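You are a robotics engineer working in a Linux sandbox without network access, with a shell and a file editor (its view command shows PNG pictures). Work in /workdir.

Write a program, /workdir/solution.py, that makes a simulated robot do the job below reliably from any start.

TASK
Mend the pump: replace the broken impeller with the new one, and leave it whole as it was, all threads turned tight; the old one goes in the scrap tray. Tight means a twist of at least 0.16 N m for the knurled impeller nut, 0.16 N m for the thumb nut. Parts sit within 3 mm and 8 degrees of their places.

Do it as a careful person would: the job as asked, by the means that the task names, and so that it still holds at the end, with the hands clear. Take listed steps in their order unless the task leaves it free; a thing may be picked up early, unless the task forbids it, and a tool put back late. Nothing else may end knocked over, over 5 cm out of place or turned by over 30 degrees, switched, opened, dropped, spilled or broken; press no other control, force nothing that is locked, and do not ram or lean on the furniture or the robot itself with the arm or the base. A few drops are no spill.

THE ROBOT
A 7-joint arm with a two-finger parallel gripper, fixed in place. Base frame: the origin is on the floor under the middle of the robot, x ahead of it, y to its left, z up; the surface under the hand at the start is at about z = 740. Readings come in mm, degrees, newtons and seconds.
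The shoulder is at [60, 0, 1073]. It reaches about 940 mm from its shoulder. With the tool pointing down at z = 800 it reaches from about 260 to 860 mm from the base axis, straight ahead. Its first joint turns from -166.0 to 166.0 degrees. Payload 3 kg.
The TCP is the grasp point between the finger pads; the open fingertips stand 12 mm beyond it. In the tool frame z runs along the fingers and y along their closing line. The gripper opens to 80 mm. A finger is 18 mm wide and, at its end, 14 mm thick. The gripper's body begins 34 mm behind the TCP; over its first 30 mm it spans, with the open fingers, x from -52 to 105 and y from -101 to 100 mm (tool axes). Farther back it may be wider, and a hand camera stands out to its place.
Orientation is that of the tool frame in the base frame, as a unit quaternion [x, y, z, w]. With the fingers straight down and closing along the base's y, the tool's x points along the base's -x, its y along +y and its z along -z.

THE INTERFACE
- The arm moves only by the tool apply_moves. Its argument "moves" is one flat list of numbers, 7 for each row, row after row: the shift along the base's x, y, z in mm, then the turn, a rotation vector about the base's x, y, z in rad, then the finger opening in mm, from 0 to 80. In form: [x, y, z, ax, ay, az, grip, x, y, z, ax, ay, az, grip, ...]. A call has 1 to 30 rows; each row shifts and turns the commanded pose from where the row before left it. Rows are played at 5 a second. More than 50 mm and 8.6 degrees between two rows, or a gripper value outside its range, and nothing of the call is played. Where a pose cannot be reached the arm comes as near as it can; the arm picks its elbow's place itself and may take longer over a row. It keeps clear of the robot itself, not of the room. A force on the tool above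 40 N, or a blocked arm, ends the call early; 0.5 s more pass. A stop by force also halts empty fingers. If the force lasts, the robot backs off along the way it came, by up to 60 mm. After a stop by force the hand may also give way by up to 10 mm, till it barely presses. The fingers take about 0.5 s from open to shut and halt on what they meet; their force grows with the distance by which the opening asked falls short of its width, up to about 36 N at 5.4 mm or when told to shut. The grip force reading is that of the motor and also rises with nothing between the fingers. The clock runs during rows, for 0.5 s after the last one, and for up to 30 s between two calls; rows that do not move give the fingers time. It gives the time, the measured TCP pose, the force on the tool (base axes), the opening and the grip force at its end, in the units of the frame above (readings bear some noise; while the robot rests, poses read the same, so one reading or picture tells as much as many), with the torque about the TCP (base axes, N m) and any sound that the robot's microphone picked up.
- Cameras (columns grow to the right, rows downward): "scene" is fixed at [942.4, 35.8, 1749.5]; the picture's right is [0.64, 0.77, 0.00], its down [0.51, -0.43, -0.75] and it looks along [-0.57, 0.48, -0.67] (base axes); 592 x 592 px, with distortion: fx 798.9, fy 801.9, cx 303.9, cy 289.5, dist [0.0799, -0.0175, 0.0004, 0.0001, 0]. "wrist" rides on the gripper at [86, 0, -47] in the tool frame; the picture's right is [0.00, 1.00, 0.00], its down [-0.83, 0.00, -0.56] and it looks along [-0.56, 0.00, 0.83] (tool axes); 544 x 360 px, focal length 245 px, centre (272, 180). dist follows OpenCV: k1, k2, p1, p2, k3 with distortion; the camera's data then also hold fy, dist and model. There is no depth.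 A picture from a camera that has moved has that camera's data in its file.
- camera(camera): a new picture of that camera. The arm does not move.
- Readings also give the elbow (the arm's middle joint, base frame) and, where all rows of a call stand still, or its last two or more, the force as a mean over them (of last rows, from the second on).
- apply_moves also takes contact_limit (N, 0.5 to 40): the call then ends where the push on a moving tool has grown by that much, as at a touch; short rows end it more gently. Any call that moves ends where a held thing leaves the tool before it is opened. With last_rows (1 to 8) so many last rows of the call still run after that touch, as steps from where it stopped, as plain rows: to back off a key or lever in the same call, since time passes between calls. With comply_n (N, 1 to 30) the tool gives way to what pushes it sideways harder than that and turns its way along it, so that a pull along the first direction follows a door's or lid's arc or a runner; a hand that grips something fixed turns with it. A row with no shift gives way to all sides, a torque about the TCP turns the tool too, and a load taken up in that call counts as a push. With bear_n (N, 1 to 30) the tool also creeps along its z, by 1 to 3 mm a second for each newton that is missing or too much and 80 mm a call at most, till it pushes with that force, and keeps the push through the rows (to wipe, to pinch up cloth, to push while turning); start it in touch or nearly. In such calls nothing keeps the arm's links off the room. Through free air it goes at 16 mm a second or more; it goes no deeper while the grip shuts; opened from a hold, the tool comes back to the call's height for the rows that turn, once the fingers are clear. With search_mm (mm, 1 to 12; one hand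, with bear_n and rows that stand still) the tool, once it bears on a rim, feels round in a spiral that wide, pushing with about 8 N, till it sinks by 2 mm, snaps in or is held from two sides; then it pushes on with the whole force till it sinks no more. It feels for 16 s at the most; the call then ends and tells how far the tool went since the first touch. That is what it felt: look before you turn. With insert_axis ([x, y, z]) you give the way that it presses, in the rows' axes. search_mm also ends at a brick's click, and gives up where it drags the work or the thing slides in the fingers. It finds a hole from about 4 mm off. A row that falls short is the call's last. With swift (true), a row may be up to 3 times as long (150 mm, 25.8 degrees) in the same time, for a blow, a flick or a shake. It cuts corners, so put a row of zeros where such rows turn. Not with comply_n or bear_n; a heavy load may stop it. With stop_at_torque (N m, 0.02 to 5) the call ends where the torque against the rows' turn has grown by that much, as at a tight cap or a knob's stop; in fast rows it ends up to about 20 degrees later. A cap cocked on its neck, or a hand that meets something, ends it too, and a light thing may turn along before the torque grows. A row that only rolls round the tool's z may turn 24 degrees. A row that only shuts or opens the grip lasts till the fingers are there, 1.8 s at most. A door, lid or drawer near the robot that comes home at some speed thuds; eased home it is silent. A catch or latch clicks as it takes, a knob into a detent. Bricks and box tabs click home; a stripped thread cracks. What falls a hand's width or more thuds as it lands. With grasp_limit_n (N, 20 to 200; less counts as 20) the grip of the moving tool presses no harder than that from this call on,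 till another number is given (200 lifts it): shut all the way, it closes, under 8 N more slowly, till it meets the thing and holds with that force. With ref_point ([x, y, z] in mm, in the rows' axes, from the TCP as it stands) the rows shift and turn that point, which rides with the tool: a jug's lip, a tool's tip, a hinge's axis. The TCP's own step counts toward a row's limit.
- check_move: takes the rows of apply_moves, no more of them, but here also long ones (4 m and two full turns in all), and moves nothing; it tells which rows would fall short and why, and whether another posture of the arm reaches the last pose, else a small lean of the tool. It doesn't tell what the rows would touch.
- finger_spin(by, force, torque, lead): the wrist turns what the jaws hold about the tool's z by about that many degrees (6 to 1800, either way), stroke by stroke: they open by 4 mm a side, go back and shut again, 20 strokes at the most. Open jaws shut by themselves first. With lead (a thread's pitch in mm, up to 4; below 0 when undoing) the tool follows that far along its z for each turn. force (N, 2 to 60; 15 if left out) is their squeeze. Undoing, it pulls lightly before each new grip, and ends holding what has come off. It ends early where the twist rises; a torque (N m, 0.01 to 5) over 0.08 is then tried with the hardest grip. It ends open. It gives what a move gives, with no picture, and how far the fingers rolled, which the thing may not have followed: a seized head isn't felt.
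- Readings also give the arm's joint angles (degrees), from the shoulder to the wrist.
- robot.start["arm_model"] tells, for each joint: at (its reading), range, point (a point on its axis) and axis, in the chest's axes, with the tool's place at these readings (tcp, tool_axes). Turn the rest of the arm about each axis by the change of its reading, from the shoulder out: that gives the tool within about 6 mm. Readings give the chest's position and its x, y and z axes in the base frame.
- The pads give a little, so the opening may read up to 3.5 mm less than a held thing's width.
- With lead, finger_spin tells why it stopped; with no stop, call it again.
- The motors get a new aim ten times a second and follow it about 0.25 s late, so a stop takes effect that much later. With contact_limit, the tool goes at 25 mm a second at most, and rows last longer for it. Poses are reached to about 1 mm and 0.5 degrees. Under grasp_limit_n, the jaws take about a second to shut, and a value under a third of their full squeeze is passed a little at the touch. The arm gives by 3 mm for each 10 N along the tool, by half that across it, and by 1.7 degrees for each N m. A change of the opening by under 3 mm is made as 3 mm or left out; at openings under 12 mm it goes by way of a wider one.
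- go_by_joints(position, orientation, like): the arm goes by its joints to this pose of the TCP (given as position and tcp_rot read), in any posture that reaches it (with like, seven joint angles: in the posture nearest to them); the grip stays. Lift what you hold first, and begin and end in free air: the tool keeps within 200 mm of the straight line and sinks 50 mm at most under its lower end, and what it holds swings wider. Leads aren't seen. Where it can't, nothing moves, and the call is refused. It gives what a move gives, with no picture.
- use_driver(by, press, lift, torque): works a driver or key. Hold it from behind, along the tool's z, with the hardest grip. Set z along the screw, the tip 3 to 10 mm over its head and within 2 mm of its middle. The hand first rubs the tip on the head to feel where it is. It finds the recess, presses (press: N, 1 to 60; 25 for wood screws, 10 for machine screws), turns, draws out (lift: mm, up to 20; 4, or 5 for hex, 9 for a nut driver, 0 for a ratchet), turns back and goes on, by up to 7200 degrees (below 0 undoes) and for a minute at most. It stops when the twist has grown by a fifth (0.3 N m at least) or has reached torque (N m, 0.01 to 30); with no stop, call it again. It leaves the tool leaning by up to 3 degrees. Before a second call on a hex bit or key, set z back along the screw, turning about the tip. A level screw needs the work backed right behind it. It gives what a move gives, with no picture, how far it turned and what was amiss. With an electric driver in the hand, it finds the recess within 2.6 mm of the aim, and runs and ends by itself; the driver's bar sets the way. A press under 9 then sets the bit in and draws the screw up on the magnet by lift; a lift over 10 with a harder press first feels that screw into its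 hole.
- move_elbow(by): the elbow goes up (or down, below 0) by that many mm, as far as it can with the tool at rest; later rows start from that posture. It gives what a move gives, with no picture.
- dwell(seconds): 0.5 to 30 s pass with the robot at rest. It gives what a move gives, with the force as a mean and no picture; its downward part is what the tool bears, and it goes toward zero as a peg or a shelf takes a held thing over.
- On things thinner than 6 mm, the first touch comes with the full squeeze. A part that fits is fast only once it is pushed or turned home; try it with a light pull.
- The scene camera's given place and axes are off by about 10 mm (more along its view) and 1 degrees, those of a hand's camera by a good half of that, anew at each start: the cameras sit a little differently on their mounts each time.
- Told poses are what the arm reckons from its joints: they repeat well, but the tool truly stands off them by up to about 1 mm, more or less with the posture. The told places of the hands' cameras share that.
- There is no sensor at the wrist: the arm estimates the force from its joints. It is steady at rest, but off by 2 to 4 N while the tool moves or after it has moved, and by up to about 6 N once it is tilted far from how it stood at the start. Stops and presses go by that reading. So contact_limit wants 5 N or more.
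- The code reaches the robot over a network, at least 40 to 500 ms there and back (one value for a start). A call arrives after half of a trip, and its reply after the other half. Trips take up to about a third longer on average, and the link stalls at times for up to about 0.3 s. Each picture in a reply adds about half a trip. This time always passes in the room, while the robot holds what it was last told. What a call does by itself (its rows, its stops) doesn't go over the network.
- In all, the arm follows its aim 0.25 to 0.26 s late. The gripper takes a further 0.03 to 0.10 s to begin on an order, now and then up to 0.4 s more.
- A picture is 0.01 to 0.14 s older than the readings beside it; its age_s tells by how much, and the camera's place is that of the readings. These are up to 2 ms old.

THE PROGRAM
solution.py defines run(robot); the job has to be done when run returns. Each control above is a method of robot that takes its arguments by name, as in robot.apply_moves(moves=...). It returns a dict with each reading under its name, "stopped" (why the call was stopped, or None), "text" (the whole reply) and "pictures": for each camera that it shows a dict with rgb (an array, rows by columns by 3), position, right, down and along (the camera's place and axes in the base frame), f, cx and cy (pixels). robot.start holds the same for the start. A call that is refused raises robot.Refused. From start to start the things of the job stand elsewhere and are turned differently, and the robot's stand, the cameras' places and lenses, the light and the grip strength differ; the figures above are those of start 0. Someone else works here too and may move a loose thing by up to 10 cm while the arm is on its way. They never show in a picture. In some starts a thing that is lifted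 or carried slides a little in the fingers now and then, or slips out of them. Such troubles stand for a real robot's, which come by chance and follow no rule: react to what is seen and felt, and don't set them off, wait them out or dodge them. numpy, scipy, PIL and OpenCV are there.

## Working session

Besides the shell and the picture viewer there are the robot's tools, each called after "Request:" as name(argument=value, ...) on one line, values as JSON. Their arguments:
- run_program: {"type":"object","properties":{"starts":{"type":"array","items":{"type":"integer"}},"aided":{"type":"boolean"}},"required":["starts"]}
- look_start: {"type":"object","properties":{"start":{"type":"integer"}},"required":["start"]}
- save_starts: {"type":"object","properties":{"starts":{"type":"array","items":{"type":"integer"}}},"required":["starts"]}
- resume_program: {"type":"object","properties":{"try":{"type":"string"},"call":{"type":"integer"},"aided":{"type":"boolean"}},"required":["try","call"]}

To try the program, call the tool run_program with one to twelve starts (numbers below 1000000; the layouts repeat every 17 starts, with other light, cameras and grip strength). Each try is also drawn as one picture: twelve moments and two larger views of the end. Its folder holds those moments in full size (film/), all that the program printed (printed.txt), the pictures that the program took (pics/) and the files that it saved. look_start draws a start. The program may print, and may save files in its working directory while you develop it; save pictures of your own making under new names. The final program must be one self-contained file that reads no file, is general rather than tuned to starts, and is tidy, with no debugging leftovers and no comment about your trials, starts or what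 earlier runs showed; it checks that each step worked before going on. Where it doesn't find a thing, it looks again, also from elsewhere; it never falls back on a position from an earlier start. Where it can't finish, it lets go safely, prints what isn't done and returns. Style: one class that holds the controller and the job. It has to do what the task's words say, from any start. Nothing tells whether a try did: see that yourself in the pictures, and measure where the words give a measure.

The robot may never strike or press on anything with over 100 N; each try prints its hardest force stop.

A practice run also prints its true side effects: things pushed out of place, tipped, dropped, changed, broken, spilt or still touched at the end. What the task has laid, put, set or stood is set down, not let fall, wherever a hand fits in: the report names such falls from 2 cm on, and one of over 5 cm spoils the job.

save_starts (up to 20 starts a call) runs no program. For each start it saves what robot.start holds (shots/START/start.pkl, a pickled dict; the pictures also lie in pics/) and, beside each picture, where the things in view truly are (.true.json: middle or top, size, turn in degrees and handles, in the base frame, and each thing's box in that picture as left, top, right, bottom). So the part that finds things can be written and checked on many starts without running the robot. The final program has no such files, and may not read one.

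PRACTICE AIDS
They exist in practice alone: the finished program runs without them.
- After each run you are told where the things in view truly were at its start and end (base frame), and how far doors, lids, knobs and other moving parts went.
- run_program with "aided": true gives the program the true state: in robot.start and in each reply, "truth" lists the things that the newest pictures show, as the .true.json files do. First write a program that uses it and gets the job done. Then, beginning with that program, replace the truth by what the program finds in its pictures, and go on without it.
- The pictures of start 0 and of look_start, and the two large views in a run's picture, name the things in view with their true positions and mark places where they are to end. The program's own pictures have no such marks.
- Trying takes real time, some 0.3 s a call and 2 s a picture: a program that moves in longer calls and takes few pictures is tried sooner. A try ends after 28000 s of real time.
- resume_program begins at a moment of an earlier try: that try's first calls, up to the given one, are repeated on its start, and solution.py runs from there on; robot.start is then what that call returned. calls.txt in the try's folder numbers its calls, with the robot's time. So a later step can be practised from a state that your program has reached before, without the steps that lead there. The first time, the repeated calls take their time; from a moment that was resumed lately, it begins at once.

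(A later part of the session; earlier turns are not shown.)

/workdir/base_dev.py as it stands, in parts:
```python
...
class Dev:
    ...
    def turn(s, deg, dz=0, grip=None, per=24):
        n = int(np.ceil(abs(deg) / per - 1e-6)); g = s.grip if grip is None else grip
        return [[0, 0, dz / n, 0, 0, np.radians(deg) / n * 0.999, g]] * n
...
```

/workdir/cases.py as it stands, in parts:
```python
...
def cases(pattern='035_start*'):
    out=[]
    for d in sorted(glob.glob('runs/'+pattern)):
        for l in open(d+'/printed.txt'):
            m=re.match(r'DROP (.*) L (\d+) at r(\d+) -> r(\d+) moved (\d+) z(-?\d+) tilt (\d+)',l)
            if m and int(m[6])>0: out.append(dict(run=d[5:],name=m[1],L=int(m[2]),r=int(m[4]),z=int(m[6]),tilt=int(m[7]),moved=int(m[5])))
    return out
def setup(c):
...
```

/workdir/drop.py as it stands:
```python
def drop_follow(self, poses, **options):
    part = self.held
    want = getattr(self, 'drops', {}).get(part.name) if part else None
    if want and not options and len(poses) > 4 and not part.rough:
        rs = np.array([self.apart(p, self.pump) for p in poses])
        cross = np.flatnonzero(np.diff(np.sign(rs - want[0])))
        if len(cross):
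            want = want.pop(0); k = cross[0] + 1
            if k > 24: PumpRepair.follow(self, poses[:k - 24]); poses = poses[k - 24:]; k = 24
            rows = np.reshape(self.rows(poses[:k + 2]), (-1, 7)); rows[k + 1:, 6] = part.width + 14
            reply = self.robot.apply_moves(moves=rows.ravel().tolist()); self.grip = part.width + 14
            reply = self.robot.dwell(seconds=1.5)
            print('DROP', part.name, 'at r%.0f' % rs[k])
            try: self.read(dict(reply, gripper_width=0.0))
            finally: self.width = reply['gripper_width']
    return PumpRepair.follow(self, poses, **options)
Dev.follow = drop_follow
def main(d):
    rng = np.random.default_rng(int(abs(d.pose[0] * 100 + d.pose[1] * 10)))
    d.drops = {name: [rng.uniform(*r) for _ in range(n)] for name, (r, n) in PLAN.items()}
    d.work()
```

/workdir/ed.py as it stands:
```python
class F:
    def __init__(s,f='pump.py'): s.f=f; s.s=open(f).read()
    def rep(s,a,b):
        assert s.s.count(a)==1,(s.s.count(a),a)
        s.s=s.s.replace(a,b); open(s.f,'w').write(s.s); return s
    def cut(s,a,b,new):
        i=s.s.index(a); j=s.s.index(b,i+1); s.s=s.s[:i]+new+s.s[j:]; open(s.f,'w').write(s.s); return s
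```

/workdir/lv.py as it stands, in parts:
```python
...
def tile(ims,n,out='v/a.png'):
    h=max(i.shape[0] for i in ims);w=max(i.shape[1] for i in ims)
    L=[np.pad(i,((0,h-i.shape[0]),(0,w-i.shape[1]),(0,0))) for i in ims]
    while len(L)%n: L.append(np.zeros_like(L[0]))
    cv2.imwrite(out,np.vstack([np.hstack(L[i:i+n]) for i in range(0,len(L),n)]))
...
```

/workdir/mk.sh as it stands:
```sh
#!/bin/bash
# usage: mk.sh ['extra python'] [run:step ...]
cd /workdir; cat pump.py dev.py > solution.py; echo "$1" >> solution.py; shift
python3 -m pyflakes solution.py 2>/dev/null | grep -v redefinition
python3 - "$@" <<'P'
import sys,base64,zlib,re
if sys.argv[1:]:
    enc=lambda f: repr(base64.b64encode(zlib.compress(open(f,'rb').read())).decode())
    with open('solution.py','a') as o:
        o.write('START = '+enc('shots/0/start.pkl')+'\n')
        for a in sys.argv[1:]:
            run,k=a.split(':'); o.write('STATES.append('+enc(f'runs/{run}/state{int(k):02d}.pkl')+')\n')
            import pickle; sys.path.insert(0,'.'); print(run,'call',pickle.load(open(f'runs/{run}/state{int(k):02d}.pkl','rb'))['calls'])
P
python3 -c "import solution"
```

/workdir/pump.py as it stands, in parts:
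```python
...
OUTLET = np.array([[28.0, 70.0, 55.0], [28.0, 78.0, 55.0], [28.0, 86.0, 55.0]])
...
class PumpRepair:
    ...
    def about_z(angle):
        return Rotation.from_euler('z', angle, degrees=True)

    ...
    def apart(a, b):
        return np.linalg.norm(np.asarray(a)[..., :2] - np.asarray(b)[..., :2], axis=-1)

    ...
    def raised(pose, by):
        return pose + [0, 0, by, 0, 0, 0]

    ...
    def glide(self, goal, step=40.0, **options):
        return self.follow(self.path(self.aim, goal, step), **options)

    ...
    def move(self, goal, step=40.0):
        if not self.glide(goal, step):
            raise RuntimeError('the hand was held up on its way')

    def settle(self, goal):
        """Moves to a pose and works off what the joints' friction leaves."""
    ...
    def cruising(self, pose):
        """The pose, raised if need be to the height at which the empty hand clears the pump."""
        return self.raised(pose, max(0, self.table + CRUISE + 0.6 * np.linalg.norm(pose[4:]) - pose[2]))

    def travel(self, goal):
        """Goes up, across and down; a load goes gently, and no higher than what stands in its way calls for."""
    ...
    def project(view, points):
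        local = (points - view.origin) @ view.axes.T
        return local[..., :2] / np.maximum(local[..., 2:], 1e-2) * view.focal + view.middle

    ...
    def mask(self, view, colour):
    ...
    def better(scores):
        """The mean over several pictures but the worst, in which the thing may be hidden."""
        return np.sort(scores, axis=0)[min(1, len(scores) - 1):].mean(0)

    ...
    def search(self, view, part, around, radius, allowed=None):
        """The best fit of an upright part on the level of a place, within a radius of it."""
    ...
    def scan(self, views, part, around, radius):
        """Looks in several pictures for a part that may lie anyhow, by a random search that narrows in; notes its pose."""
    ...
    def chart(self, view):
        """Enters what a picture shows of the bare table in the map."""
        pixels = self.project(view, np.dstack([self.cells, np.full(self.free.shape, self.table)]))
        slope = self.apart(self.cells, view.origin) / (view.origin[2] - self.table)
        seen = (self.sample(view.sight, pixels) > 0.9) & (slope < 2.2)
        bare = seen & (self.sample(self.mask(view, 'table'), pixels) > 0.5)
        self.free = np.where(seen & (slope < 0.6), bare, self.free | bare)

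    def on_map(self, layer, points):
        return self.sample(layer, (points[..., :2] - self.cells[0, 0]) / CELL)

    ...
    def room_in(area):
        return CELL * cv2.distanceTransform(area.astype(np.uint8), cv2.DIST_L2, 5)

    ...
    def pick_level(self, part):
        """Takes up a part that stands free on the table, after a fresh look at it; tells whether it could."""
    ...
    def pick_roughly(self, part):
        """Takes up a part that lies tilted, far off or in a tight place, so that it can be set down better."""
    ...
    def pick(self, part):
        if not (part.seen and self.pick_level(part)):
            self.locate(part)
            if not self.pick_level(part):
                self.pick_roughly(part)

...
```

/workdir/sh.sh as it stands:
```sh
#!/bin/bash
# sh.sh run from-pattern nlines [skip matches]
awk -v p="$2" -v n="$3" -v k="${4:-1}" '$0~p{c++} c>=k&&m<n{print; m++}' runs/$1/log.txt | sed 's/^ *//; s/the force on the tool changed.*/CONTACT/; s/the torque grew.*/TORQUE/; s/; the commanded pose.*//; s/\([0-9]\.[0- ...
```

View /workdir/v/a.png

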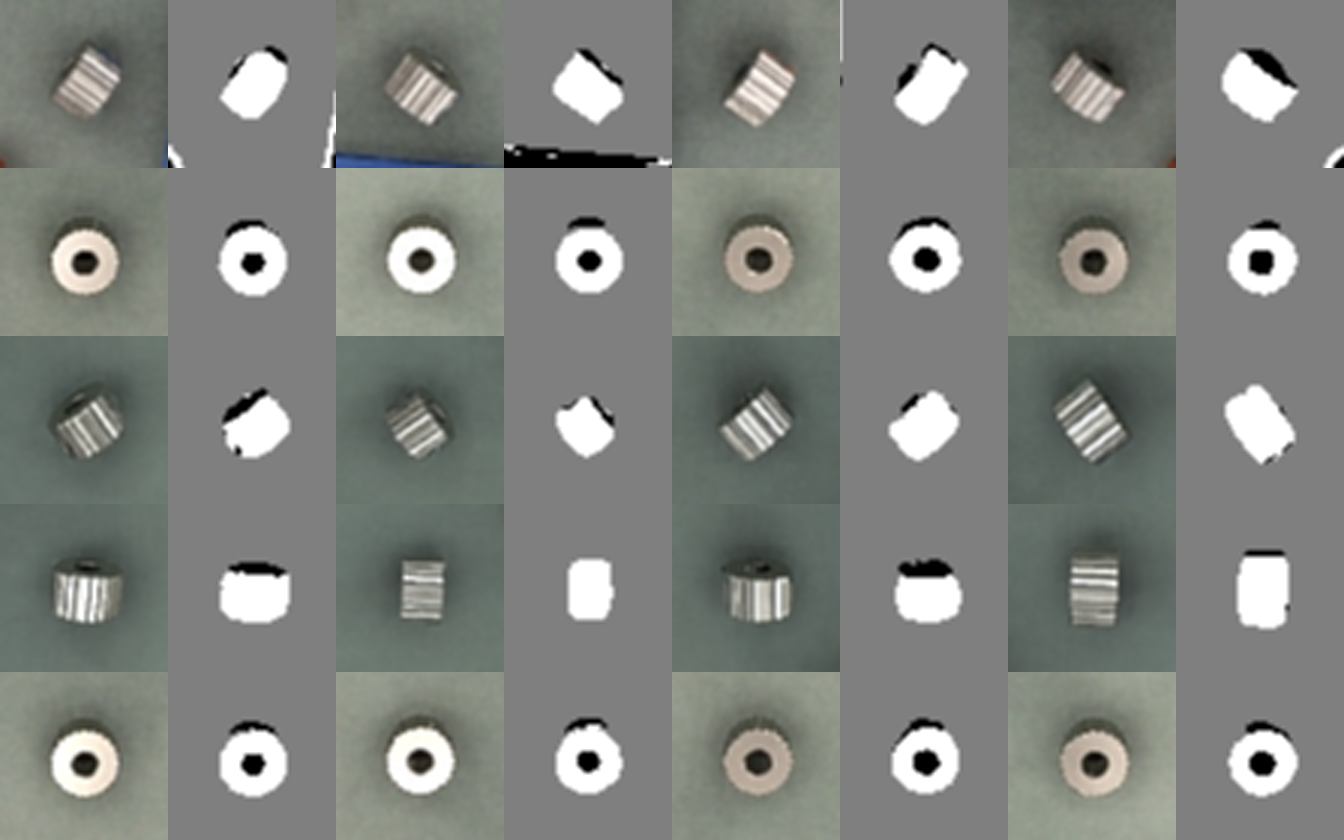

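```bash
cd /workdir && cat > e3.py <<'EOF'
from ed import F
f=F()
f.rep("mirroring = 0.5 if part.colour == 'grey' else 0","mirroring = 0.5 if part is self.plate else 0")
f.rep('''        buried = self.gaps(guesses[:, None, :3], part).min(-1) < -5
        return self.better(scores) - 5 * (sunk | buried)
''','''        return self.better(scores) - 5 * (sunk | ~self.may_rest(guesses[:, :3], part))

    def may_rest(self, middles, part):
        """Whether a part with its middle there is neither inside another thing nor in mid-air."""
        gaps = self.gaps(middles[:, None], part)
        support = np.minimum(gaps[:, 1:].min(1), middles[:, 2] - self.table)
        return (gaps.min(1) > -5) & (support < part.radius + 8)
''')
f.rep('''        gaps = [np.maximum(self.apart(points, posts) - posts[:, 3], points[..., 2] - posts[:, 2] - posts[:, 4]),
                self.on_map(self.wall, points) + 0.45 * (points[..., 2] - self.table)]
''','''        gaps = [self.on_map(self.wall, points) + 0.45 * (points[..., 2] - self.table),
                np.maximum(self.apart(points, posts) - posts[:, 3], points[..., 2] - posts[:, 2] - posts[:, 4])]
''')
f.rep('''(100000, 3))
''','''(300000, 3))
        middles = middles[self.may_rest(middles, part)][:80000]
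''')
EOF
python3 e3.py; OMP_NUM_THREADS=1 python3 t8.py
```

```text
('040_start1', 74, 'impeller nut') True e2 q0.89 c0.55 z12 | e2 q0.89 c0.38 z12 | e120 q0.40 c0.30 z78 5s
('040_start1', 78, 'impeller nut') True e2 q0.71 c0.43 z11 | e2 q0.71 c0.41 z11 | e121 q0.43 c0.37 z71 5s
('040_start1', 82, 'impeller nut') True e1 q0.65 c0.50 z12 | e1 q0.62 c0.50 z12 | e251 q0.55 c0.19 z8 5s
('040_start1', 86, 'impeller nut') True e2 q0.75 c0.45 z11 | e2 q0.71 c0.41 z11 | e121 q0.42 c0.35 z78 5s
('040_start1', 90, 'impeller nut') True e2 q0.71 c0.44 z11 | e2 q0.75 c0.31 z11 | e144 q0.53 c0.15 z12 4s
('040_start1', 94, 'impeller nut') True e2 q0.75 c0.41 z11 | e5 q0.42 c0.74 z9 | e118 q0.40 c0.32 z68 4s
('040_start1', 106, 'impeller nut') False e422 q0.77 c-0.04 z8 | e415 q0.78 c-5.04 z7 | e377 q0.77 c-5.04 z6 4s
('040_start1', 114, 'impeller nut') False e326 q0.45 c-0.09 z11 | e372 q0.72 c-5.06 z5 | e408 q0.68 c-4.95 z6 4s
('040_start1', 398, 'impeller nut') False e169 q0.45 c0.38 z66 | e167 q0.45 c0.31 z73 | e169 q0.36 c0.37 z65 4s
('040_start1', 418, 'impeller nut') True e2 q0.74 c0.43 z11 | e2 q0.73 c0.43 z11 | e2 q0.69 c0.43 z11 5s
('040_start1', 446, 'impeller nut') False e170 q0.45 c0.34 z66 | e169 q0.38 c0.37 z65 | e330 q0.60 c-5.16 z9 4s
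('040_start4', 66, 'impeller nut') True e1 q0.96 c0.74 z70 | e51 q0.49 c0.33 z95 | e44 q0.42 c0.26 z90 4s
('040_start4', 74, 'impeller nut') True e1 q1.00 c0.87 z7 | e112 q0.58 c0.08 z9 | e69 q0.53 c0.19 z4 4s
('040_start4', 78, 'impeller nut') True e0 q0.99 c0.63 z7 | e158 q0.49 c0.19 z81 | e161 q0.39 c0.31 z77 4s
('040_start4', 82, 'impeller nut') True e1 q1.00 c0.87 z7 | e1 q1.00 c0.87 z7 | e114 q0.55 c0.10 z4 4s
('040_start6', 66, 'impeller nut') True e1 q0.87 c0.52 z70 | e1 q0.85 c0.52 z70 | e1 q0.76 c0.39 z70 4s
('040_start6', 107, 'impeller nut') True e1 q0.74 c0.41 z11 | e190 q0.55 c0.09 z17 | e180 q0.54 c0.12 z29 4s
('040_start6', 111, 'impeller nut') False e222 q0.48 c0.33 z78 | e178 q0.47 c0.11 z59 | e218 q0.46 c0.13 z74 4s
('040_start6', 115, 'impeller nut') True e1 q0.70 c0.42 z11 | e184 q0.50 c0.09 z24 | e129 q0.41 c0.16 z5 4s
('040_start6', 152, 'impeller nut') True e1 q0.83 c0.49 z11 | e1 q0.83 c0.48 z11 | e1 q0.82 c0.41 z11 4s
('040_start6', 156, 'impeller nut') False e0 q0.57 c0.36 z11 | e1 q0.57 c0.36 z11 | e169 q0.45 c0.28 z77 4s
```

```bash
cd /workdir && cat > e4.py <<'EOF'
from ed import F
f=F()
f.rep("            return quality + 0.3 * colour if quality > 0.6 and colour > 0.15 else 0, guess\n","            return quality + 0.5 * colour if quality > 0.5 and colour > 0.15 else 0, guess\n")
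f.rep("        if score:\n","        if score > 0.77:\n")
f.rep("        return score > 0\n","        return score > 0.77\n")
EOF
python3 e4.py
cat > t7.py <<'EOF'
from cases import *
import time,sys
from multiprocessing import Pool
def one(c):
    P,part,views,t=setup(c)
    if t is None: return c,None
    rec=[]; cols=[]; base=P.fit_freely; lk=P.likeness; around=part.place
    def ff(v,p,g):
        r=base(v,p,g); rec.append(r); return r
    def like(v,m,p,g,s):
        r=lk(v,m,p,g,s)
        if len(g)==1: cols.append(r[0])
        return r
    P.fit_freely=ff; P.likeness=like
    ok=P.scan(views,part,around,200)
    out=sorted([(np.linalg.norm(g[:3]-t['centre']),q,c,q+.5*c) for (g,q),c in zip(rec[1::2],cols)],key=lambda o:-o[3])
    m=part.place+part.axis*part.height/2; tilt=np.degrees(np.arccos(part.axis[2])); e=np.linalg.norm(m-t['centre']); et=tilt-t['tilt']
    if part.lead: et=min(tilt,180-tilt)-min(t['tilt'],180-t['tilt'])
    good=ok and e<3.5 and abs(et)<8
    other=[o for o in out if o[0]>(8 if t['tilt']<120 or part.lead else 40)]
    return c,'%s %s %s L%d r%d z%d tilt%d away%.0f | %s err %.1f %.0f q %.2f c %.2f s %.2f| wrong %s'%('ok ' if good else 'BAD',c['run'][4:],c['name'],c['L'],c['r'],c['z'],c['tilt'],P.apart(around,t['centre']),ok,e,et,*out[0][1:],'q %.2f c %.2f s %.2f'%other[0][1:] if other else '-')
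if __name__=='__main__':
    C=[c for c in cases(sys.argv[2] if len(sys.argv)>2 else '035_start*') if re.search(sys.argv[1],c['name'])]
    with Pool(2) as p: R=p.map(one,C,1)
    for c,s in sorted(R,key=lambda r:r[0]['name'][:7]):
        if s and (s[:3]=='BAD' or 'thumb' not in s): print(s)
    print(len(R))
EOF
OMP_NUM_THREADS=1 python3 t7.py .
```

```text
ok  start15 broken impeller L56 r134 z13 tilt0 away74 | True err 1.2 0 q 0.83 c 0.76 s 1.21| wrong q 0.37 c 0.76 s 0.75
ok  start16 broken impeller L51 r205 z43 tilt0 away116 | True err 1.3 0 q 0.77 c 0.75 s 1.14| wrong q 0.39 c 0.80 s 0.79
ok  start1 impeller nut L45 r53 z73 tilt0 away11 | True err 1.3 1 q 0.95 c 0.83 s 1.36| wrong q 0.41 c 0.31 s 0.56
BAD start10 impeller nut L46 r23 z72 tilt134 away31 | False err 72.8 -46 q 0.51 c -0.06 s 0.48| wrong q 0.51 c -0.06 s 0.48
ok  start13 impeller nut L45 r24 z70 tilt90 away18 | True err 2.1 -2 q 0.70 c 0.46 s 0.93| wrong q 0.47 c 0.27 s 0.60
ok  start15 impeller nut L50 r104 z12 tilt90 away14 | True err 1.0 -1 q 0.90 c 0.44 s 1.11| wrong q 0.54 c -5.01 s -1.97
ok  start17 impeller nut L45 r59 z73 tilt0 away9 | True err 0.9 1 q 0.99 c 0.80 s 1.39| wrong q 0.49 c 0.48 s 0.73
ok  start2 impeller nut L47 r24 z70 tilt90 away21 | True err 0.5 -1 q 0.82 c 0.50 s 1.07| wrong q 0.45 c 0.44 s 0.67
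ok  start6 impeller nut L45 r101 z13 tilt0 away3 | True err 0.4 0 q 0.96 c 0.88 s 1.40| wrong q 0.47 c 0.40 s 0.67
ok  start15 new impeller L63 r160 z14 tilt180 away102 | True err 0.9 -0 q 0.71 c 0.99 s 1.21| wrong -
ok  start16 new impeller L56 r133 z13 tilt0 away50 | True err 0.4 0 q 0.90 c 1.00 s 1.39| wrong q 0.35 c 0.89 s 0.79
ok  start6 new impeller L57 r234 z14 tilt180 away182 | True err 1.0 -1 q 0.62 c 0.86 s 1.05| wrong -
ok  start14 strainer cage L36 r1 z91 tilt0 away1 | True err 1.8 0 q 0.81 c 0.58 s 1.10| wrong q 0.41 c 0.59 s 0.70
ok  start4 strainer cage L35 r154 z21 tilt0 away15 | True err 1.2 1 q 0.86 c 0.56 s 1.14| wrong q 0.29 c 0.69 s 0.64
ok  start11 suction plate L40 r86 z62 tilt67 away29 | True err 0.7 0 q 0.76 c 0.22 s 0.87| wrong q 0.36 c 0.26 s 0.48
ok  start2 suction plate L40 r159 z22 tilt12 away50 | True err 0.4 -0 q 0.92 c 0.64 s 1.24| wrong q 0.25 c 0.55 s 0.53
ok  start4 suction plate L42 r11 z118 tilt0 away16 | True err 0.8 0 q 0.86 c 0.67 s 1.19| wrong q 0.31 c 0.52 s 0.57
ok  start7 suction plate L40 r128 z64 tilt11 away9 | True err 1.4 -1 q 0.84 c 0.71 s 1.19| wrong q 0.24 c 0.45 s 0.46
BAD start14 thumb nut 2 L21 r128 z13 tilt90 away30 | True err 3.6 -0 q 0.76 c 0.39 s 0.96| wrong q 0.41 c 0.54 s 0.68
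BAD start16 thumb nut 1 L14 r337 z7 tilt0 away245 | False err 244.8 0 q 0.43 c 0.57 s 0.72| wrong q 0.43 c 0.57 s 0.72
53
```

```bash
cd /workdir && cat > t9.py <<'EOF'
from cases import *
ims=[]
c=[c for c in cases('035_start10') if c['name']=='impeller nut'][0]
P,part,views,t=setup(c)
print(t, P.gaps(np.array([t['centre']],float)[:,None],part).round(0), P.pump)
for v in views:
    c=P.project(v,np.array(t['centre'],float)).astype(int)
    g=P.mask(v,'grey')
    m=np.dstack([g*255]*3).astype(np.uint8)
    for im in (v.rgb[...,::-1],m):
        ims.append(cv2.resize(cv2.getRectSubPix(np.ascontiguousarray(im),(100,100),(float(np.clip(c[0],0,543)),float(np.clip(c[1],0,359)))),None,fx=3,fy=3,interpolation=cv2.INTER_CUBIC))
tile(ims,4)
EOF
python3 t9.py
```

```text
{'name': 'knurled impeller nut', 'centre': [177.0, 614.0, 812.0], 'size': [23.0, 23.0, 14.0], 'yaw': 76.0, 'tilt': 134, 'foot_top_z': [797.0, 827.0]} [[-33.  13.  18.  54.  31.  69.  72.  78.  85.  87. 168. 270. 154. 202.
  172. 215.  11.  11. 147. 175. 122.]] [199.60025381 614.56179472 739.11979676]
```

View /workdir/v/a.png

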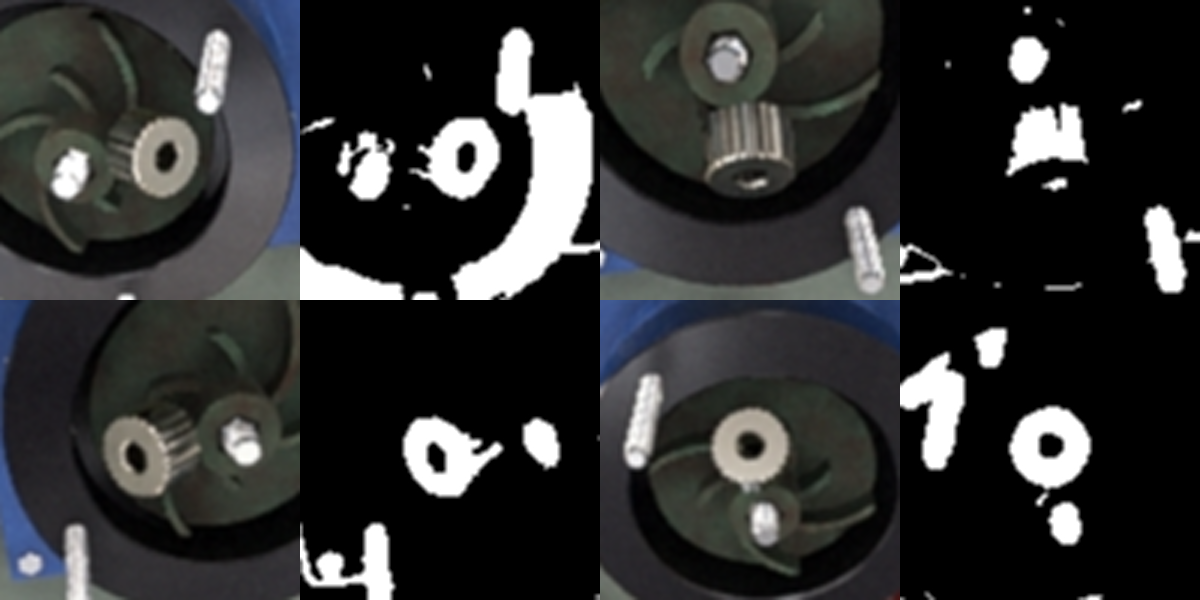

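```bash
cd /workdir && cat > e5.py <<'EOF'
from ed import F
f=F()
f.rep("TRAY_FLOOR = 4.0\n","BASE_BOLTS = np.array([[x, y, 0.0] for x in (-63, 63) for y in (-63, 63)])\nTRAY_FLOOR = 4.0\n")
f.rep('''        posts += [(*self.pump + point, 15, 7) for point in turn.apply(OUTLET)]
''','''        posts += [(*self.pump + bolt, 5, 10) for bolt in turn.apply(BASE_BOLTS)]
        posts += [(*self.pump + point, 15, 7) for point in turn.apply(OUTLET)]
''')
f.rep('''        gaps = [self.on_map(self.wall, points) + 0.45 * (points[..., 2] - self.table),
                np.maximum(self.apart(points, posts) - posts[:, 3], points[..., 2] - posts[:, 2] - posts[:, 4])]
        if self.tray.place is not None:
            local = (points - self.tray.place) @ self.about_z(self.tray.yaw).as_matrix()
            gaps.append(np.maximum(np.abs(np.abs(local[..., :2]).max(-1) - 60) - 3, local[..., 2] - self.tray.height))
''','''        height = points[..., 2] - self.table

        def squarely_from(place, yaw):
            return np.abs((points - place) @ self.about_z(yaw).as_matrix()[:, :2]).max(-1)

        gaps = [self.on_map(self.wall, points) + 0.45 * height,
                np.maximum(squarely_from(self.pump, self.pump_yaw) - 75, height - 6),
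                np.maximum(self.apart(points, posts) - posts[:, 3], points[..., 2] - posts[:, 2] - posts[:, 4])]
        if self.tray.place is not None:
            gaps.append(np.maximum(np.abs(squarely_from(self.tray.place, self.tray.yaw) - 60) - 3, height - self.tray.height))
''')
f.rep('''"""The gaps between a set of points and the walls, the tray's rim and the other things, taken as upright posts."""''',
      '''"""The gaps between a set of points and the walls, the pump's base, other things (as posts) and the tray's rim."""''')
f.rep("place[2] = max(place[2], lowest + 14.3 + 0.05 * abs(pitch))","place[2] = max(place[2] + 5.5, lowest + 14.5 + 0.08 * min(abs(pitch), 35))")
f.cut("        start = self.raised(pose, 12) - [","        if np.linalg.norm((self.pose - pose)[:3]) < 9:",'''        over = self.cruising(pose)
        self.blocked.append(pose)
        self.travel(over)
        self.settle(over)
        for _ in range(4):
            before = self.pose[2]
            if self.glide(pose, 4, contact_limit=8) or self.pose[2] > before - 2:
                self.move(self.raised(pose, max(self.pose[2] - pose[2], 0) + 0.8 * (self.force[2] > 4)))
                break
''')
f.rep("        if np.linalg.norm((self.pose - pose)[:3]) < 9:","        if self.pose[2] < pose[2] + 9:")
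f.rep("        self.move(start, 10)\n","        self.move(over, 15)\n")
f.cut("    def choose_spot(self","        way, reach, bearing",'''    def room_for(self, part):
        """A map of the room that would be left round a part."""
        room = self.room_in(cv2.medianBlur(self.free.astype(np.uint8), 3))
        for other in self.things:
            for place in (other.place, other.spot):
                if other is not part and place is not None:
                    room = np.minimum(room, self.apart(self.cells, place) - other.radius)
        return room - max(part.radius, 25)

    def choose_spot(self, part, wanted=38):
        """Picks a place for a part: roomy, handy, well in from the table's edge and clear of the robot's mast."""
        room = self.room_for(part)
''')
f.rep("(6, 38 - room)","(6, wanted - room)")
f.rep("            if self.free[self.apart(self.cells, part.spot) < part.radius + 10].mean() > 0.97:\n","            if self.on_map(self.room_for(part), part.spot) > 8:\n")
f.rep('''        if part.spot is None:
            self.choose_spot(part)
        try:''','''        if part.spot is None or part.rough:
            self.choose_spot(part, 38 + (abs(part.pitch) > 25) * 50)
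        try:''')
f.rep('''        return self.scan(list(views), thing, place, radius)
''','''        views = list(views)
        for view in views:
            self.chart(view)
        return self.scan(views, thing, place, radius)
''')
f.rep('''                    return
                self.pick(part)
''','''                    return
                if not self.pick_level(part):
                    self.pick_roughly(part)
''')
EOF
python3 e5.py; ./sh.sh 040_start1 'pick_roughly suction plate' 28
```

```text
>pick_roughly suction plate
best suction plate (0.94 [-127.3, 523.8, 761.4, 15.9, 0.0, 0.0] 3.13 0) gaps [19.3, 22.3, 30.3, 36.9] stretch 479.92 t 0.13
#288 561.0 30r [-1.8, -0.8, -51.6] a-235 g59  -> (-128.4 523.8 888.3) F (-1.0 0.8 -0.9) Tz -0.01 w 58.8 
#289 563.1 7r [0.1, -0.1, -59.5] a-39 g59  -> (-128.5 524.1 829.7) F (-1.0 0.8 0.2) Tz -0.09 w 58.8 
>settle [-127.3, 523.8, 803.4, 15.9, 0.0, 0.0]
#290 564.2 2r [0.4, -0.1, -25.4] a-0 g59  -> (-128.3 524.1 804.0) F (-0.3 1.1 0.9) Tz 0.06 w 58.8 
#291 565.0 1r [0.7, -0.2, -0.5] a-0 g59  -> (-127.1 523.4 803.7) F (-0.3 0.5 0.4) Tz 0.03 w 58.8 
#292 565.9 1r [-0.2, 0.3, -0.2] a-0 g59  -> (-127.5 524.4 802.8) F (0.0 0.2 0.6) Tz 0.04 w 58.8 
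#293 566.8 1r [0.1, -0.4, 0.4] a-0 g59  -> (-126.8 523.2 803.9) F (0.2 0.4 -0.7) Tz 0.19 w 58.8 
#294 567.6 1r [-0.4, 0.4, -0.4] a-0 g59  -> (-127.4 524.4 802.9) F (-0.6 0.4 -0.8) Tz 0.14 w 58.8 
#295 571.1 14r [0.1, -0.3, -41.7] a0 g59 cl8} -> (-128.0 523.6 761.4) F (-0.2 2.1 0.7) Tz 0.19 w 58.8 
#296 572.7 1r [0.0, 0.0, 0.0] a0 g0  -> (-127.9 523.6 761.3) F (-0.2 1.7 0.8) Tz 0.27 w 40.7 
>park
>set_down [-170.0, 490.0, 739.1]
best suction plate (0.31 [-170.6, 489.8, 758.0, 15.9, -0.9, 3.0]) gaps [24.7, 34.9, 74.7, 81.3] stretch 464.71 t 0.05
#297 574.1 6r [-42.9, -33.9, 45.7] a-0 g0  -> (-146.8 508.4 810.5) F (1.5 3.3 0.3) Tz -0.06 w 0.0 stopped in row 4: the held thing left the tool
TROUBLE RuntimeError('the suction plate slipped out of the fingers')
scene truth [["new impeller", [336.0, 539.0, 753.0], 0], ["suction plate", [-126.0, 524.0, 753.0], 3], ["strainer cage", [-199.0, 641.0, 761.0], 0], ["knurled impeller nu
#299 576.0 dwell {'seconds': 1.0} -> (-146.8 508.4 810.5) F (1.2 2.6 -0.7) Tz -0.06 w 0.0 
#300 577.1 1r [0.0, 0.0, 0.0] a0 g34  -> (-146.8 508.4 810.5) F (1.4 2.7 -0.8) Tz -0.07 w 34.0 
#301 578.3 3r [0.0, 0.0, 69.4] a0 g34  -> (-146.8 508.1 880.3) F (-1.0 0.1 0.0) Tz -0.13 w 34.0 
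>take_off suction plate
seat suction plate False ([-0.3, 0.2, 0.3, 0.1, -0.3] 0.22) d [-145.6, -106.3, -66.0] truth [-126.0, 524.0, 743.5] yaw 0.0 tilt 3 err [-20.8, -15.6, -4.4]
>locate suction plate
>look_round suction plate [-146.8, 508.4, 739.1] 200 200
#302 579.4 2r [1.8, 1.7, 59.0] a6 g55  -> (-144.6 509.3 938.6) F (-0.2 1.6 0.6) Tz -0.16 w 55.0 
#303 LOOK 56 [-144.6, 509.3, 938.6, 21.5, 0.2, -0.1]
#304 582.7 12r [-0.1, 0.2, 0.1] a90 g55  -> (-145.1 509.5 938.4) F (-0.2 1.9 0.9) Tz -0.21 w 55.0 
```

```bash
cd /workdir && sed -i 's/^    d.work()$/    d.work(); print("." * 1500)/' drop.py && ./mk.sh "$(cat drop.py)
PLAN={'thumb nut 1':((85,135),1),'thumb nut 3':((100,135),1),'strainer cage':((20,140),1),'suction plate':((20,140),1),'impeller nut':((15,70),1),'broken impeller':((20,100),1),'new impeller':((20,80),1)}"; cat > rep.sh <<'EOF'
#!/bin/bash
for d in runs/$1_start*; do echo "== $d"; grep -v '^\.\.\.' $d/printed.txt | grep -v "slipped out\|slid" | sed 's/true err/e/; s/TROUBLE/!!/; s/Not done.*//' | cut -c1-110 | head -${2:-45}; done
EOF
chmod +x rep.sh
```

```text
(no output)
```

Request:
run_program(starts=[1,3,7,9,12,15], aided=true)

```text
start 1: the program ran to its end; ended at 1909 s after 915 calls; force stops 0; side effects: none; picture: runs/041_start1/film.png
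truly, at the start (base frame, mm): new impeller middle [336.0, 539.0, 753.0], turned -78.0 degrees; suction plate middle [0.0, 615.0, 815.0], turned 0.0 degrees; strainer cage middle [0.0, 615.0, 831.0], turned 0.0 degrees; thumb nut middle [0.0, 669.0, 845.0], turned 0.0 degrees; thumb nut middle [-47.0, 588.0, 845.0], turned 0.0 degrees; thumb nut middle [47.0, 588.0, 845.0], turned 0.0 degrees; scrap top [186.0, 565.0, 744.0], turned -19.0 degrees; scrap tray middle [186.0, 565.0, 755.0], turned -19.0 degrees
truly, at the end (base frame, mm): suction plate middle [-1.0, 615.0, 815.0], turned 0.0 degrees; strainer cage middle [0.0, 616.0, 831.0], turned 0.0 degrees; thumb nut middle [0.0, 669.0, 845.0], turned -39.0 degrees; thumb nut middle [-47.0, 588.0, 845.0], turned 159.0 degrees; thumb nut middle [47.0, 588.0, 845.0], turned 63.0 degrees; broken impeller middle [240.0, 549.0, 757.0], turned -167.0 degrees; scrap top [229.0, 545.0, 744.0], turned -26.0 degrees; leaflet middle [103.0, 870.0, 873.0], turned 8.0 degrees; scrap tray middle [229.0, 545.0, 755.0], turned -26.0 degrees
7 tilt1 | true []
DROP broken impeller at r75
785 TROUBLE the broken impeller slipped out of the fingers
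802 SCAN broken impeller L70 True r159 z18 tilt154 | true []
DROP new impeller at r22
864 TROUBLE the new impeller slipped out of the fingers
888 SCAN new impeller L82 True r35 z80 tilt117 | true []
939 SCAN new impeller L86 True r176 z14 tilt0 | true []
939 TROUBLE the new impeller needs a new grip
1194 TROUBLE the strainer cage slipped out of the fingers
1211 SCAN strainer cage L106 True r205 z22 tilt1 | true []
1262 SCAN thumb nut 3 L114 True r154 z7 tilt0 | true []
1289 TROUBLE the thumb nut 3 slipped out of the fingers
1305 SCAN thumb nut 3 L118 True r139 z8 tilt1 | true []
1609 SCAN thumb nut 1 L131 True r110 z7 tilt0 | true err [-0.9, -0.6, -0.4] tilt 0
1669 SCAN thumb nut 1 L135 True r196 z7 tilt1 | true err [-0.9, -1.1, -0.4] tilt 0
1669 TROUBLE the thumb nut 1 needs a new grip
The pump is mended, and the broken impeller lies in the scrap tray.
............................................................................................................................................................................................................................................................................................................................................................................................................................................................................................................................................................................................................................................................................................................................................................................................................................................................................................................................................................................................................................................................................................................................................................................................................................................................................................................................................................................................................................................................................................................................................................
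t 1909.1 pics 142 calls 915

start 3: the program ran to its end; ended at 1263 s after 684 calls; force stops 0; side effects: rw worn was dropped, not set down; picture: runs/041_start3/film.png
truly, at the start (base frame, mm): new impeller middle [393.0, 600.0, 753.0], turned 91.0 degrees; suction plate middle [200.0, 715.0, 815.0], turned 0.0 degrees; strainer cage middle [200.0, 715.0, 831.0], turned 0.0 degrees; thumb nut middle [200.0, 769.0, 845.0], turned 0.0 degrees; thumb nut middle [153.0, 688.0, 845.0], turned 0.0 degrees; thumb nut middle [247.0, 688.0, 845.0], turned 0.0 degrees; scrap top [396.0, 786.0, 744.0], turned -29.0 degrees
truly, at the end (base frame, mm): new impeller middle [395.0, 601.0, 753.0], turned 92.0 degrees; suction plate middle [521.0, 591.0, 749.0], turned 74.0 degrees; strainer cage middle [-203.0, 675.0, 761.0], turned -133.0 degrees; knurled impeller nut middle [48.0, 639.0, 747.0], turned -167.0 degrees; thumb nut middle [-61.0, 600.0, 747.0], turned -170.0 degrees; thumb nut middle [140.0, 550.0, 747.0], turned 43.0 degrees; thumb nut middle [285.0, 582.0, 747.0], turned 107.0 degrees; broken impeller middle [311.0, 816.0, 754.0], turned -106.0 degrees; scrap top [416.0, 783.0, 744.0], turned -27.0 degrees; scrap tray middle [416.0, 783.0, 755.0], turned -27.0 degrees; leaflet middle [335.0, 1036.0, 873.0], turned 1.0 degrees
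 [0.2, -0.2, 0.2] tilt 180
1115 TROUBLE the fingers did not get hold of the broken impeller
1133 SCAN broken impeller L112 True r150 z14 tilt179 | true err [0.0, -0.1, -0.1] tilt 180
1144 TROUBLE the hand was held up on its way
1167 SCAN broken impeller L116 True r150 z14 tilt180 | true err [0.1, -0.1, -0.1] tilt 180
1191 TROUBLE the fingers did not get hold of the broken impeller
1211 SCAN broken impeller L120 True r150 z14 tilt180 | true err [0.1, -0.1, -0.1] tilt 180
1220 TROUBLE the hand was held up on its way
1243 SCAN broken impeller L124 True r150 z14 tilt180 | true err [0.1, -0.1, 0.1] tilt 180
1257 TROUBLE the hand was held up on its way
Stopped: the hand was held up on its way. Not done: take off the broken impeller; fit the new impeller; fit the impeller nut; fit the suction plate; fit the strainer cage; fit the thumb nut 3; fit the thumb nut 2; fit the thumb nut 1; retighten the thumb nut 3; retighten the thumb nut 2; retighten the thumb nut 1.
.....................................................................................................................................................................................................................................................................................................................................................................................................................................................................................................................................................................................................................................................................................................................................................................................................................................................................................................................................................................................................................................................................................................................................................................................................................................................................................................................................................................................................................................................................................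.......................................................................
t 1262.5 pics 127 calls 684

start 7: the program ran to its end; ended at 1874 s after 896 calls; force stops 0; side effects: none; picture: runs/041_start7/film.png
truly, at the start (base frame, mm): new impeller middle [244.0, 584.0, 753.0], turned 44.0 degrees; suction plate middle [150.0, 715.0, 815.0], turned 0.0 degrees; strainer cage middle [150.0, 715.0, 831.0], turned 0.0 degrees; thumb nut middle [150.0, 769.0, 845.0], turned 0.0 degrees; thumb nut middle [103.0, 688.0, 845.0], turned 0.0 degrees; thumb nut middle [197.0, 688.0, 845.0], turned 0.0 degrees; scrap top [352.0, 743.0, 744.0], turned -21.0 degrees
truly, at the end (base frame, mm): suction plate middle [150.0, 716.0, 815.0], turned 0.0 degrees; strainer cage middle [150.0, 716.0, 831.0], turned 120.0 degrees; thumb nut middle [150.0, 769.0, 845.0], turned 113.0 degrees; thumb nut middle [103.0, 688.0, 845.0], turned 34.0 degrees; thumb nut middle [197.0, 688.0, 845.0], turned 84.0 degrees; broken impeller middle [382.0, 734.0, 757.0], turned -132.0 degrees; scrap top [384.0, 741.0, 744.0], turned -13.0 degrees; leaflet middle [198.0, 1029.0, 873.0], turned 4.0 degrees; scrap tray middle [384.0, 741.0, 755.0], turned -13.0 degrees
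66 False r105 z14 tilt0 | true []
757 SCAN broken impeller L70 True r124 z30 tilt26 | true []
781 SCAN broken impeller L74 True r124 z29 tilt26 | true []
DROP new impeller at r20
832 TROUBLE the new impeller slipped out of the fingers
857 SCAN new impeller L85 True r36 z79 tilt118 | true []
909 SCAN new impeller L89 True r184 z13 tilt0 | true []
909 TROUBLE the new impeller needs a new grip
1105 SCAN suction plate L102 True r156 z9 tilt0 | true []
1156 SCAN suction plate L106 True r402 z10 tilt0 | true []
1156 TROUBLE the suction plate needs a new grip
1251 SCAN thumb nut 3 L120 True r158 z7 tilt0 | true []
1303 SCAN thumb nut 3 L124 True r192 z7 tilt1 | true []
1303 TROUBLE the thumb nut 3 needs a new grip
1602 SCAN thumb nut 1 L136 True r161 z7 tilt2 | true []
1648 SCAN thumb nut 1 L140 True r180 z7 tilt1 | true err [0.2, -0.8, -0.8] tilt 180
1648 TROUBLE the thumb nut 1 needs a new grip
The pump is mended, and the broken impeller lies in the scrap tray.
.....................................................................................................................................................................................................................................................................................................................................................................................................................................................................................................................................................................................................................................................................................................................................................................................................................................................................................................................................................................................................................................................................................................................................................................................................................................................................................................................................................................................................................................................................................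.......................................................................
t 1873.9 pics 147 calls 896

start 9: the program ran to its end; ended at 1828 s after 935 calls; force stops 1, the hardest at 40 N; side effects: none; picture: runs/041_start9/film.png
truly, at the start (base frame, mm): new impeller middle [411.0, 507.0, 753.0], turned 38.0 degrees; suction plate middle [470.0, 329.0, 815.0], turned -45.0 degrees; strainer cage middle [470.0, 329.0, 831.0], turned -45.0 degrees; thumb nut middle [508.0, 367.0, 845.0], turned -45.0 degrees; thumb nut middle [418.0, 343.0, 845.0], turned -45.0 degrees; thumb nut middle [484.0, 277.0, 845.0], turned -45.0 degrees; scrap top [695.0, 106.0, 744.0], turned 20.0 degrees
truly, at the end (base frame, mm): suction plate middle [471.0, 329.0, 815.0], turned -45.0 degrees; strainer cage middle [471.0, 329.0, 831.0], turned -45.0 degrees; thumb nut middle [484.0, 277.0, 845.0], turned 70.0 degrees; thumb nut middle [418.0, 343.0, 845.0], turned 61.0 degrees; thumb nut middle [508.0, 367.0, 845.0], turned 174.0 degrees; broken impeller middle [730.0, 75.0, 757.0], turned -133.0 degrees; scrap top [731.0, 75.0, 744.0], turned 33.0 degrees; leaflet middle [715.0, 468.0, 873.0], turned -53.0 degrees
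pped out of the fingers
854 SCAN new impeller L85 True r13 z87 tilt62 | true err [-0.9, 0.0, -0.7] tilt 61
874 TROUBLE the fingers did not get hold of the new impeller
900 SCAN new impeller L91 True r12 z87 tilt61 | true err [-1.1, -0.2, -0.7] tilt 61
920 TROUBLE the new impeller slipped out of the fingers
946 SCAN new impeller L97 True r12 z87 tilt62 | true err [-0.2, -0.2, -0.8] tilt 61
996 SCAN new impeller L101 True r199 z13 tilt0 | true err [-0.9, -0.8, -0.7] tilt 0
996 TROUBLE the new impeller needs a new grip
1240 SCAN thumb nut 3 L124 True r245 z6 tilt0 | true err [-0.6, 0.1, -1.2] tilt 0
1263 SCAN thumb nut 3 L128 True r246 z6 tilt1 | true err [-0.4, -0.7, -1.1] tilt 0
1553 SCAN thumb nut 1 L141 True r188 z7 tilt0 | true err [-1.0, -0.4, -0.4] tilt 180
1603 SCAN thumb nut 1 L145 True r190 z7 tilt1 | true err [-1.3, -0.9, -0.5] tilt 180
1603 TROUBLE the thumb nut 1 needs a new grip
The pump is mended, and the broken impeller lies in the scrap tray.
.....................................................................................................................................................................................................................................................................................................................................................................................................................................................................................................................................................................................................................................................................................................................................................................................................................................................................................................................................................................................................................................................................................................................................................................................................................................................................................................................................................................................................................................................................................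.......................................................................
t 1828.2 pics 152 calls 935

start 12: the program ran to its end; ended at 820 s after 416 calls; force stops 0; side effects: none; picture: runs/041_start12/film.png
truly, at the start (base frame, mm): new impeller middle [113.0, 442.0, 753.0], turned -173.0 degrees; suction plate middle [150.0, 565.0, 815.0], turned 0.0 degrees; strainer cage middle [150.0, 565.0, 831.0], turned 0.0 degrees; thumb nut middle [150.0, 619.0, 845.0], turned 0.0 degrees; thumb nut middle [103.0, 538.0, 845.0], turned 0.0 degrees; thumb nut middle [197.0, 538.0, 845.0], turned 0.0 degrees; scrap top [386.0, 628.0, 744.0], turned -28.0 degrees
truly, at the end (base frame, mm): new impeller middle [113.0, 442.0, 753.0], turned -173.0 degrees; suction plate middle [150.0, 565.0, 815.0], turned 0.0 degrees; strainer cage middle [-84.0, 586.0, 761.0], turned 154.0 degrees; knurled impeller nut middle [150.0, 565.0, 821.0], turned 0.0 degrees; thumb nut middle [-15.0, 679.0, 747.0], turned -53.0 degrees; thumb nut middle [-209.0, 578.0, 747.0], turned 123.0 degrees; thumb nut middle [291.0, 544.0, 747.0], turned 91.0 degrees; scrap top [386.0, 628.0, 744.0], turned -28.0 degrees; leaflet middle [64.0, 818.0, 873.0], turned 2.0 degrees
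235 z35 tilt6 | true err [-0.3, -1.9, 13.8] tilt 180
689 TROUBLE the fingers did not get hold of the strainer cage
708 SCAN strainer cage L65 True r234 z36 tilt0 | true err [0.7, -0.2, 14.7] tilt 180
729 TROUBLE the fingers did not get hold of the strainer cage
748 SCAN strainer cage L69 True r234 z36 tilt0 | true err [0.6, -0.4, 14.6] tilt 180
773 TROUBLE the fingers did not get hold of the strainer cage
790 SCAN strainer cage L73 True r233 z35 tilt6 | true err [2.0, -1.4, 14.1] tilt 180
815 TROUBLE the fingers did not get hold of the strainer cage
Stopped: the fingers did not get hold of the strainer cage. Not done: take off the strainer cage; take off the suction plate; take off the impeller nut; take off the broken impeller; fit the new impeller; fit the impeller nut; fit the suction plate; fit the strainer cage; fit the thumb nut 3; fit the thumb nut 2; fit the thumb nut 1; retighten the thumb nut 3; retighten the thumb nut 2; retighten the thumb nut 1.
...................................................................................................................................................................................................................................................................................................................................................................................................................................................................................................................................................................................................................................................................................................................................................................................................................................................................................................................................................................................................................................................................................................................................................................................................................................................................................................................................................................................................................................................................................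.........................................................................
t 820.0 pics 76 calls 416

start 15: the program ran to its end; ended at 2171 s after 988 calls; force stops 0; side effects: none; picture: runs/041_start15/film.png
truly, at the start (base frame, mm): new impeller middle [291.0, 583.0, 753.0], turned -8.0 degrees; suction plate middle [150.0, 665.0, 815.0], turned 0.0 degrees; strainer cage middle [150.0, 665.0, 831.0], turned 0.0 degrees; thumb nut middle [150.0, 719.0, 845.0], turned 0.0 degrees; thumb nut middle [103.0, 638.0, 845.0], turned 0.0 degrees; thumb nut middle [197.0, 638.0, 845.0], turned 0.0 degrees; scrap top [375.0, 769.0, 744.0], turned 16.0 degrees
truly, at the end (base frame, mm): suction plate middle [149.0, 665.0, 815.0], turned 0.0 degrees; strainer cage middle [149.0, 666.0, 831.0], turned 120.0 degrees; thumb nut middle [150.0, 719.0, 845.0], turned 155.0 degrees; thumb nut middle [103.0, 638.0, 845.0], turned -170.0 degrees; thumb nut middle [197.0, 638.0, 845.0], turned 170.0 degrees; broken impeller middle [441.0, 828.0, 758.0], turned 46.0 degrees; scrap top [446.0, 835.0, 744.0], turned 29.0 degrees; leaflet middle [95.0, 981.0, 873.0], turned 6.0 degrees; scrap tray middle [446.0, 835.0, 755.0], turned 29.0 degrees
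CAN broken impeller L82 True r234 z14 tilt179 | true err [-1.0, -0.9, -0.2] tilt 180
DROP new impeller at r61
1074 TROUBLE the new impeller slipped out of the fingers
1103 SCAN new impeller L95 True r154 z13 tilt180 | true err [0.4, -0.1, -1.0] tilt 180
1130 SCAN new impeller L99 True r153 z13 tilt179 | true err [-0.1, -0.1, -0.9] tilt 180
1185 SCAN new impeller L103 True r186 z13 tilt1 | true err [-0.8, -0.9, 0.1] tilt 0
1185 TROUBLE the new impeller needs a new grip
1447 SCAN strainer cage L120 True r394 z21 tilt1 | true err [-0.3, -0.7, -0.0] tilt 0
1500 SCAN strainer cage L124 True r203 z21 tilt0 | true err [0.0, -0.5, -0.1] tilt 0
1500 TROUBLE the strainer cage needs a new grip
1566 SCAN thumb nut 3 L133 True r96 z7 tilt0 | true err [-0.5, -0.5, -0.1] tilt 0
1624 SCAN thumb nut 3 L137 True r221 z7 tilt2 | true err [-0.2, -0.7, -0.2] tilt 0
1624 TROUBLE the thumb nut 3 needs a new grip
The pump is mended, and the broken impeller lies in the scrap tray.
.....................................................................................................................................................................................................................................................................................................................................................................................................................................................................................................................................................................................................................................................................................................................................................................................................................................................................................................................................................................................................................................................................................................................................................................................................................................................................................................................................................................................................................................................................................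.......................................................................
t 2171.0 pics 152 calls 988
```

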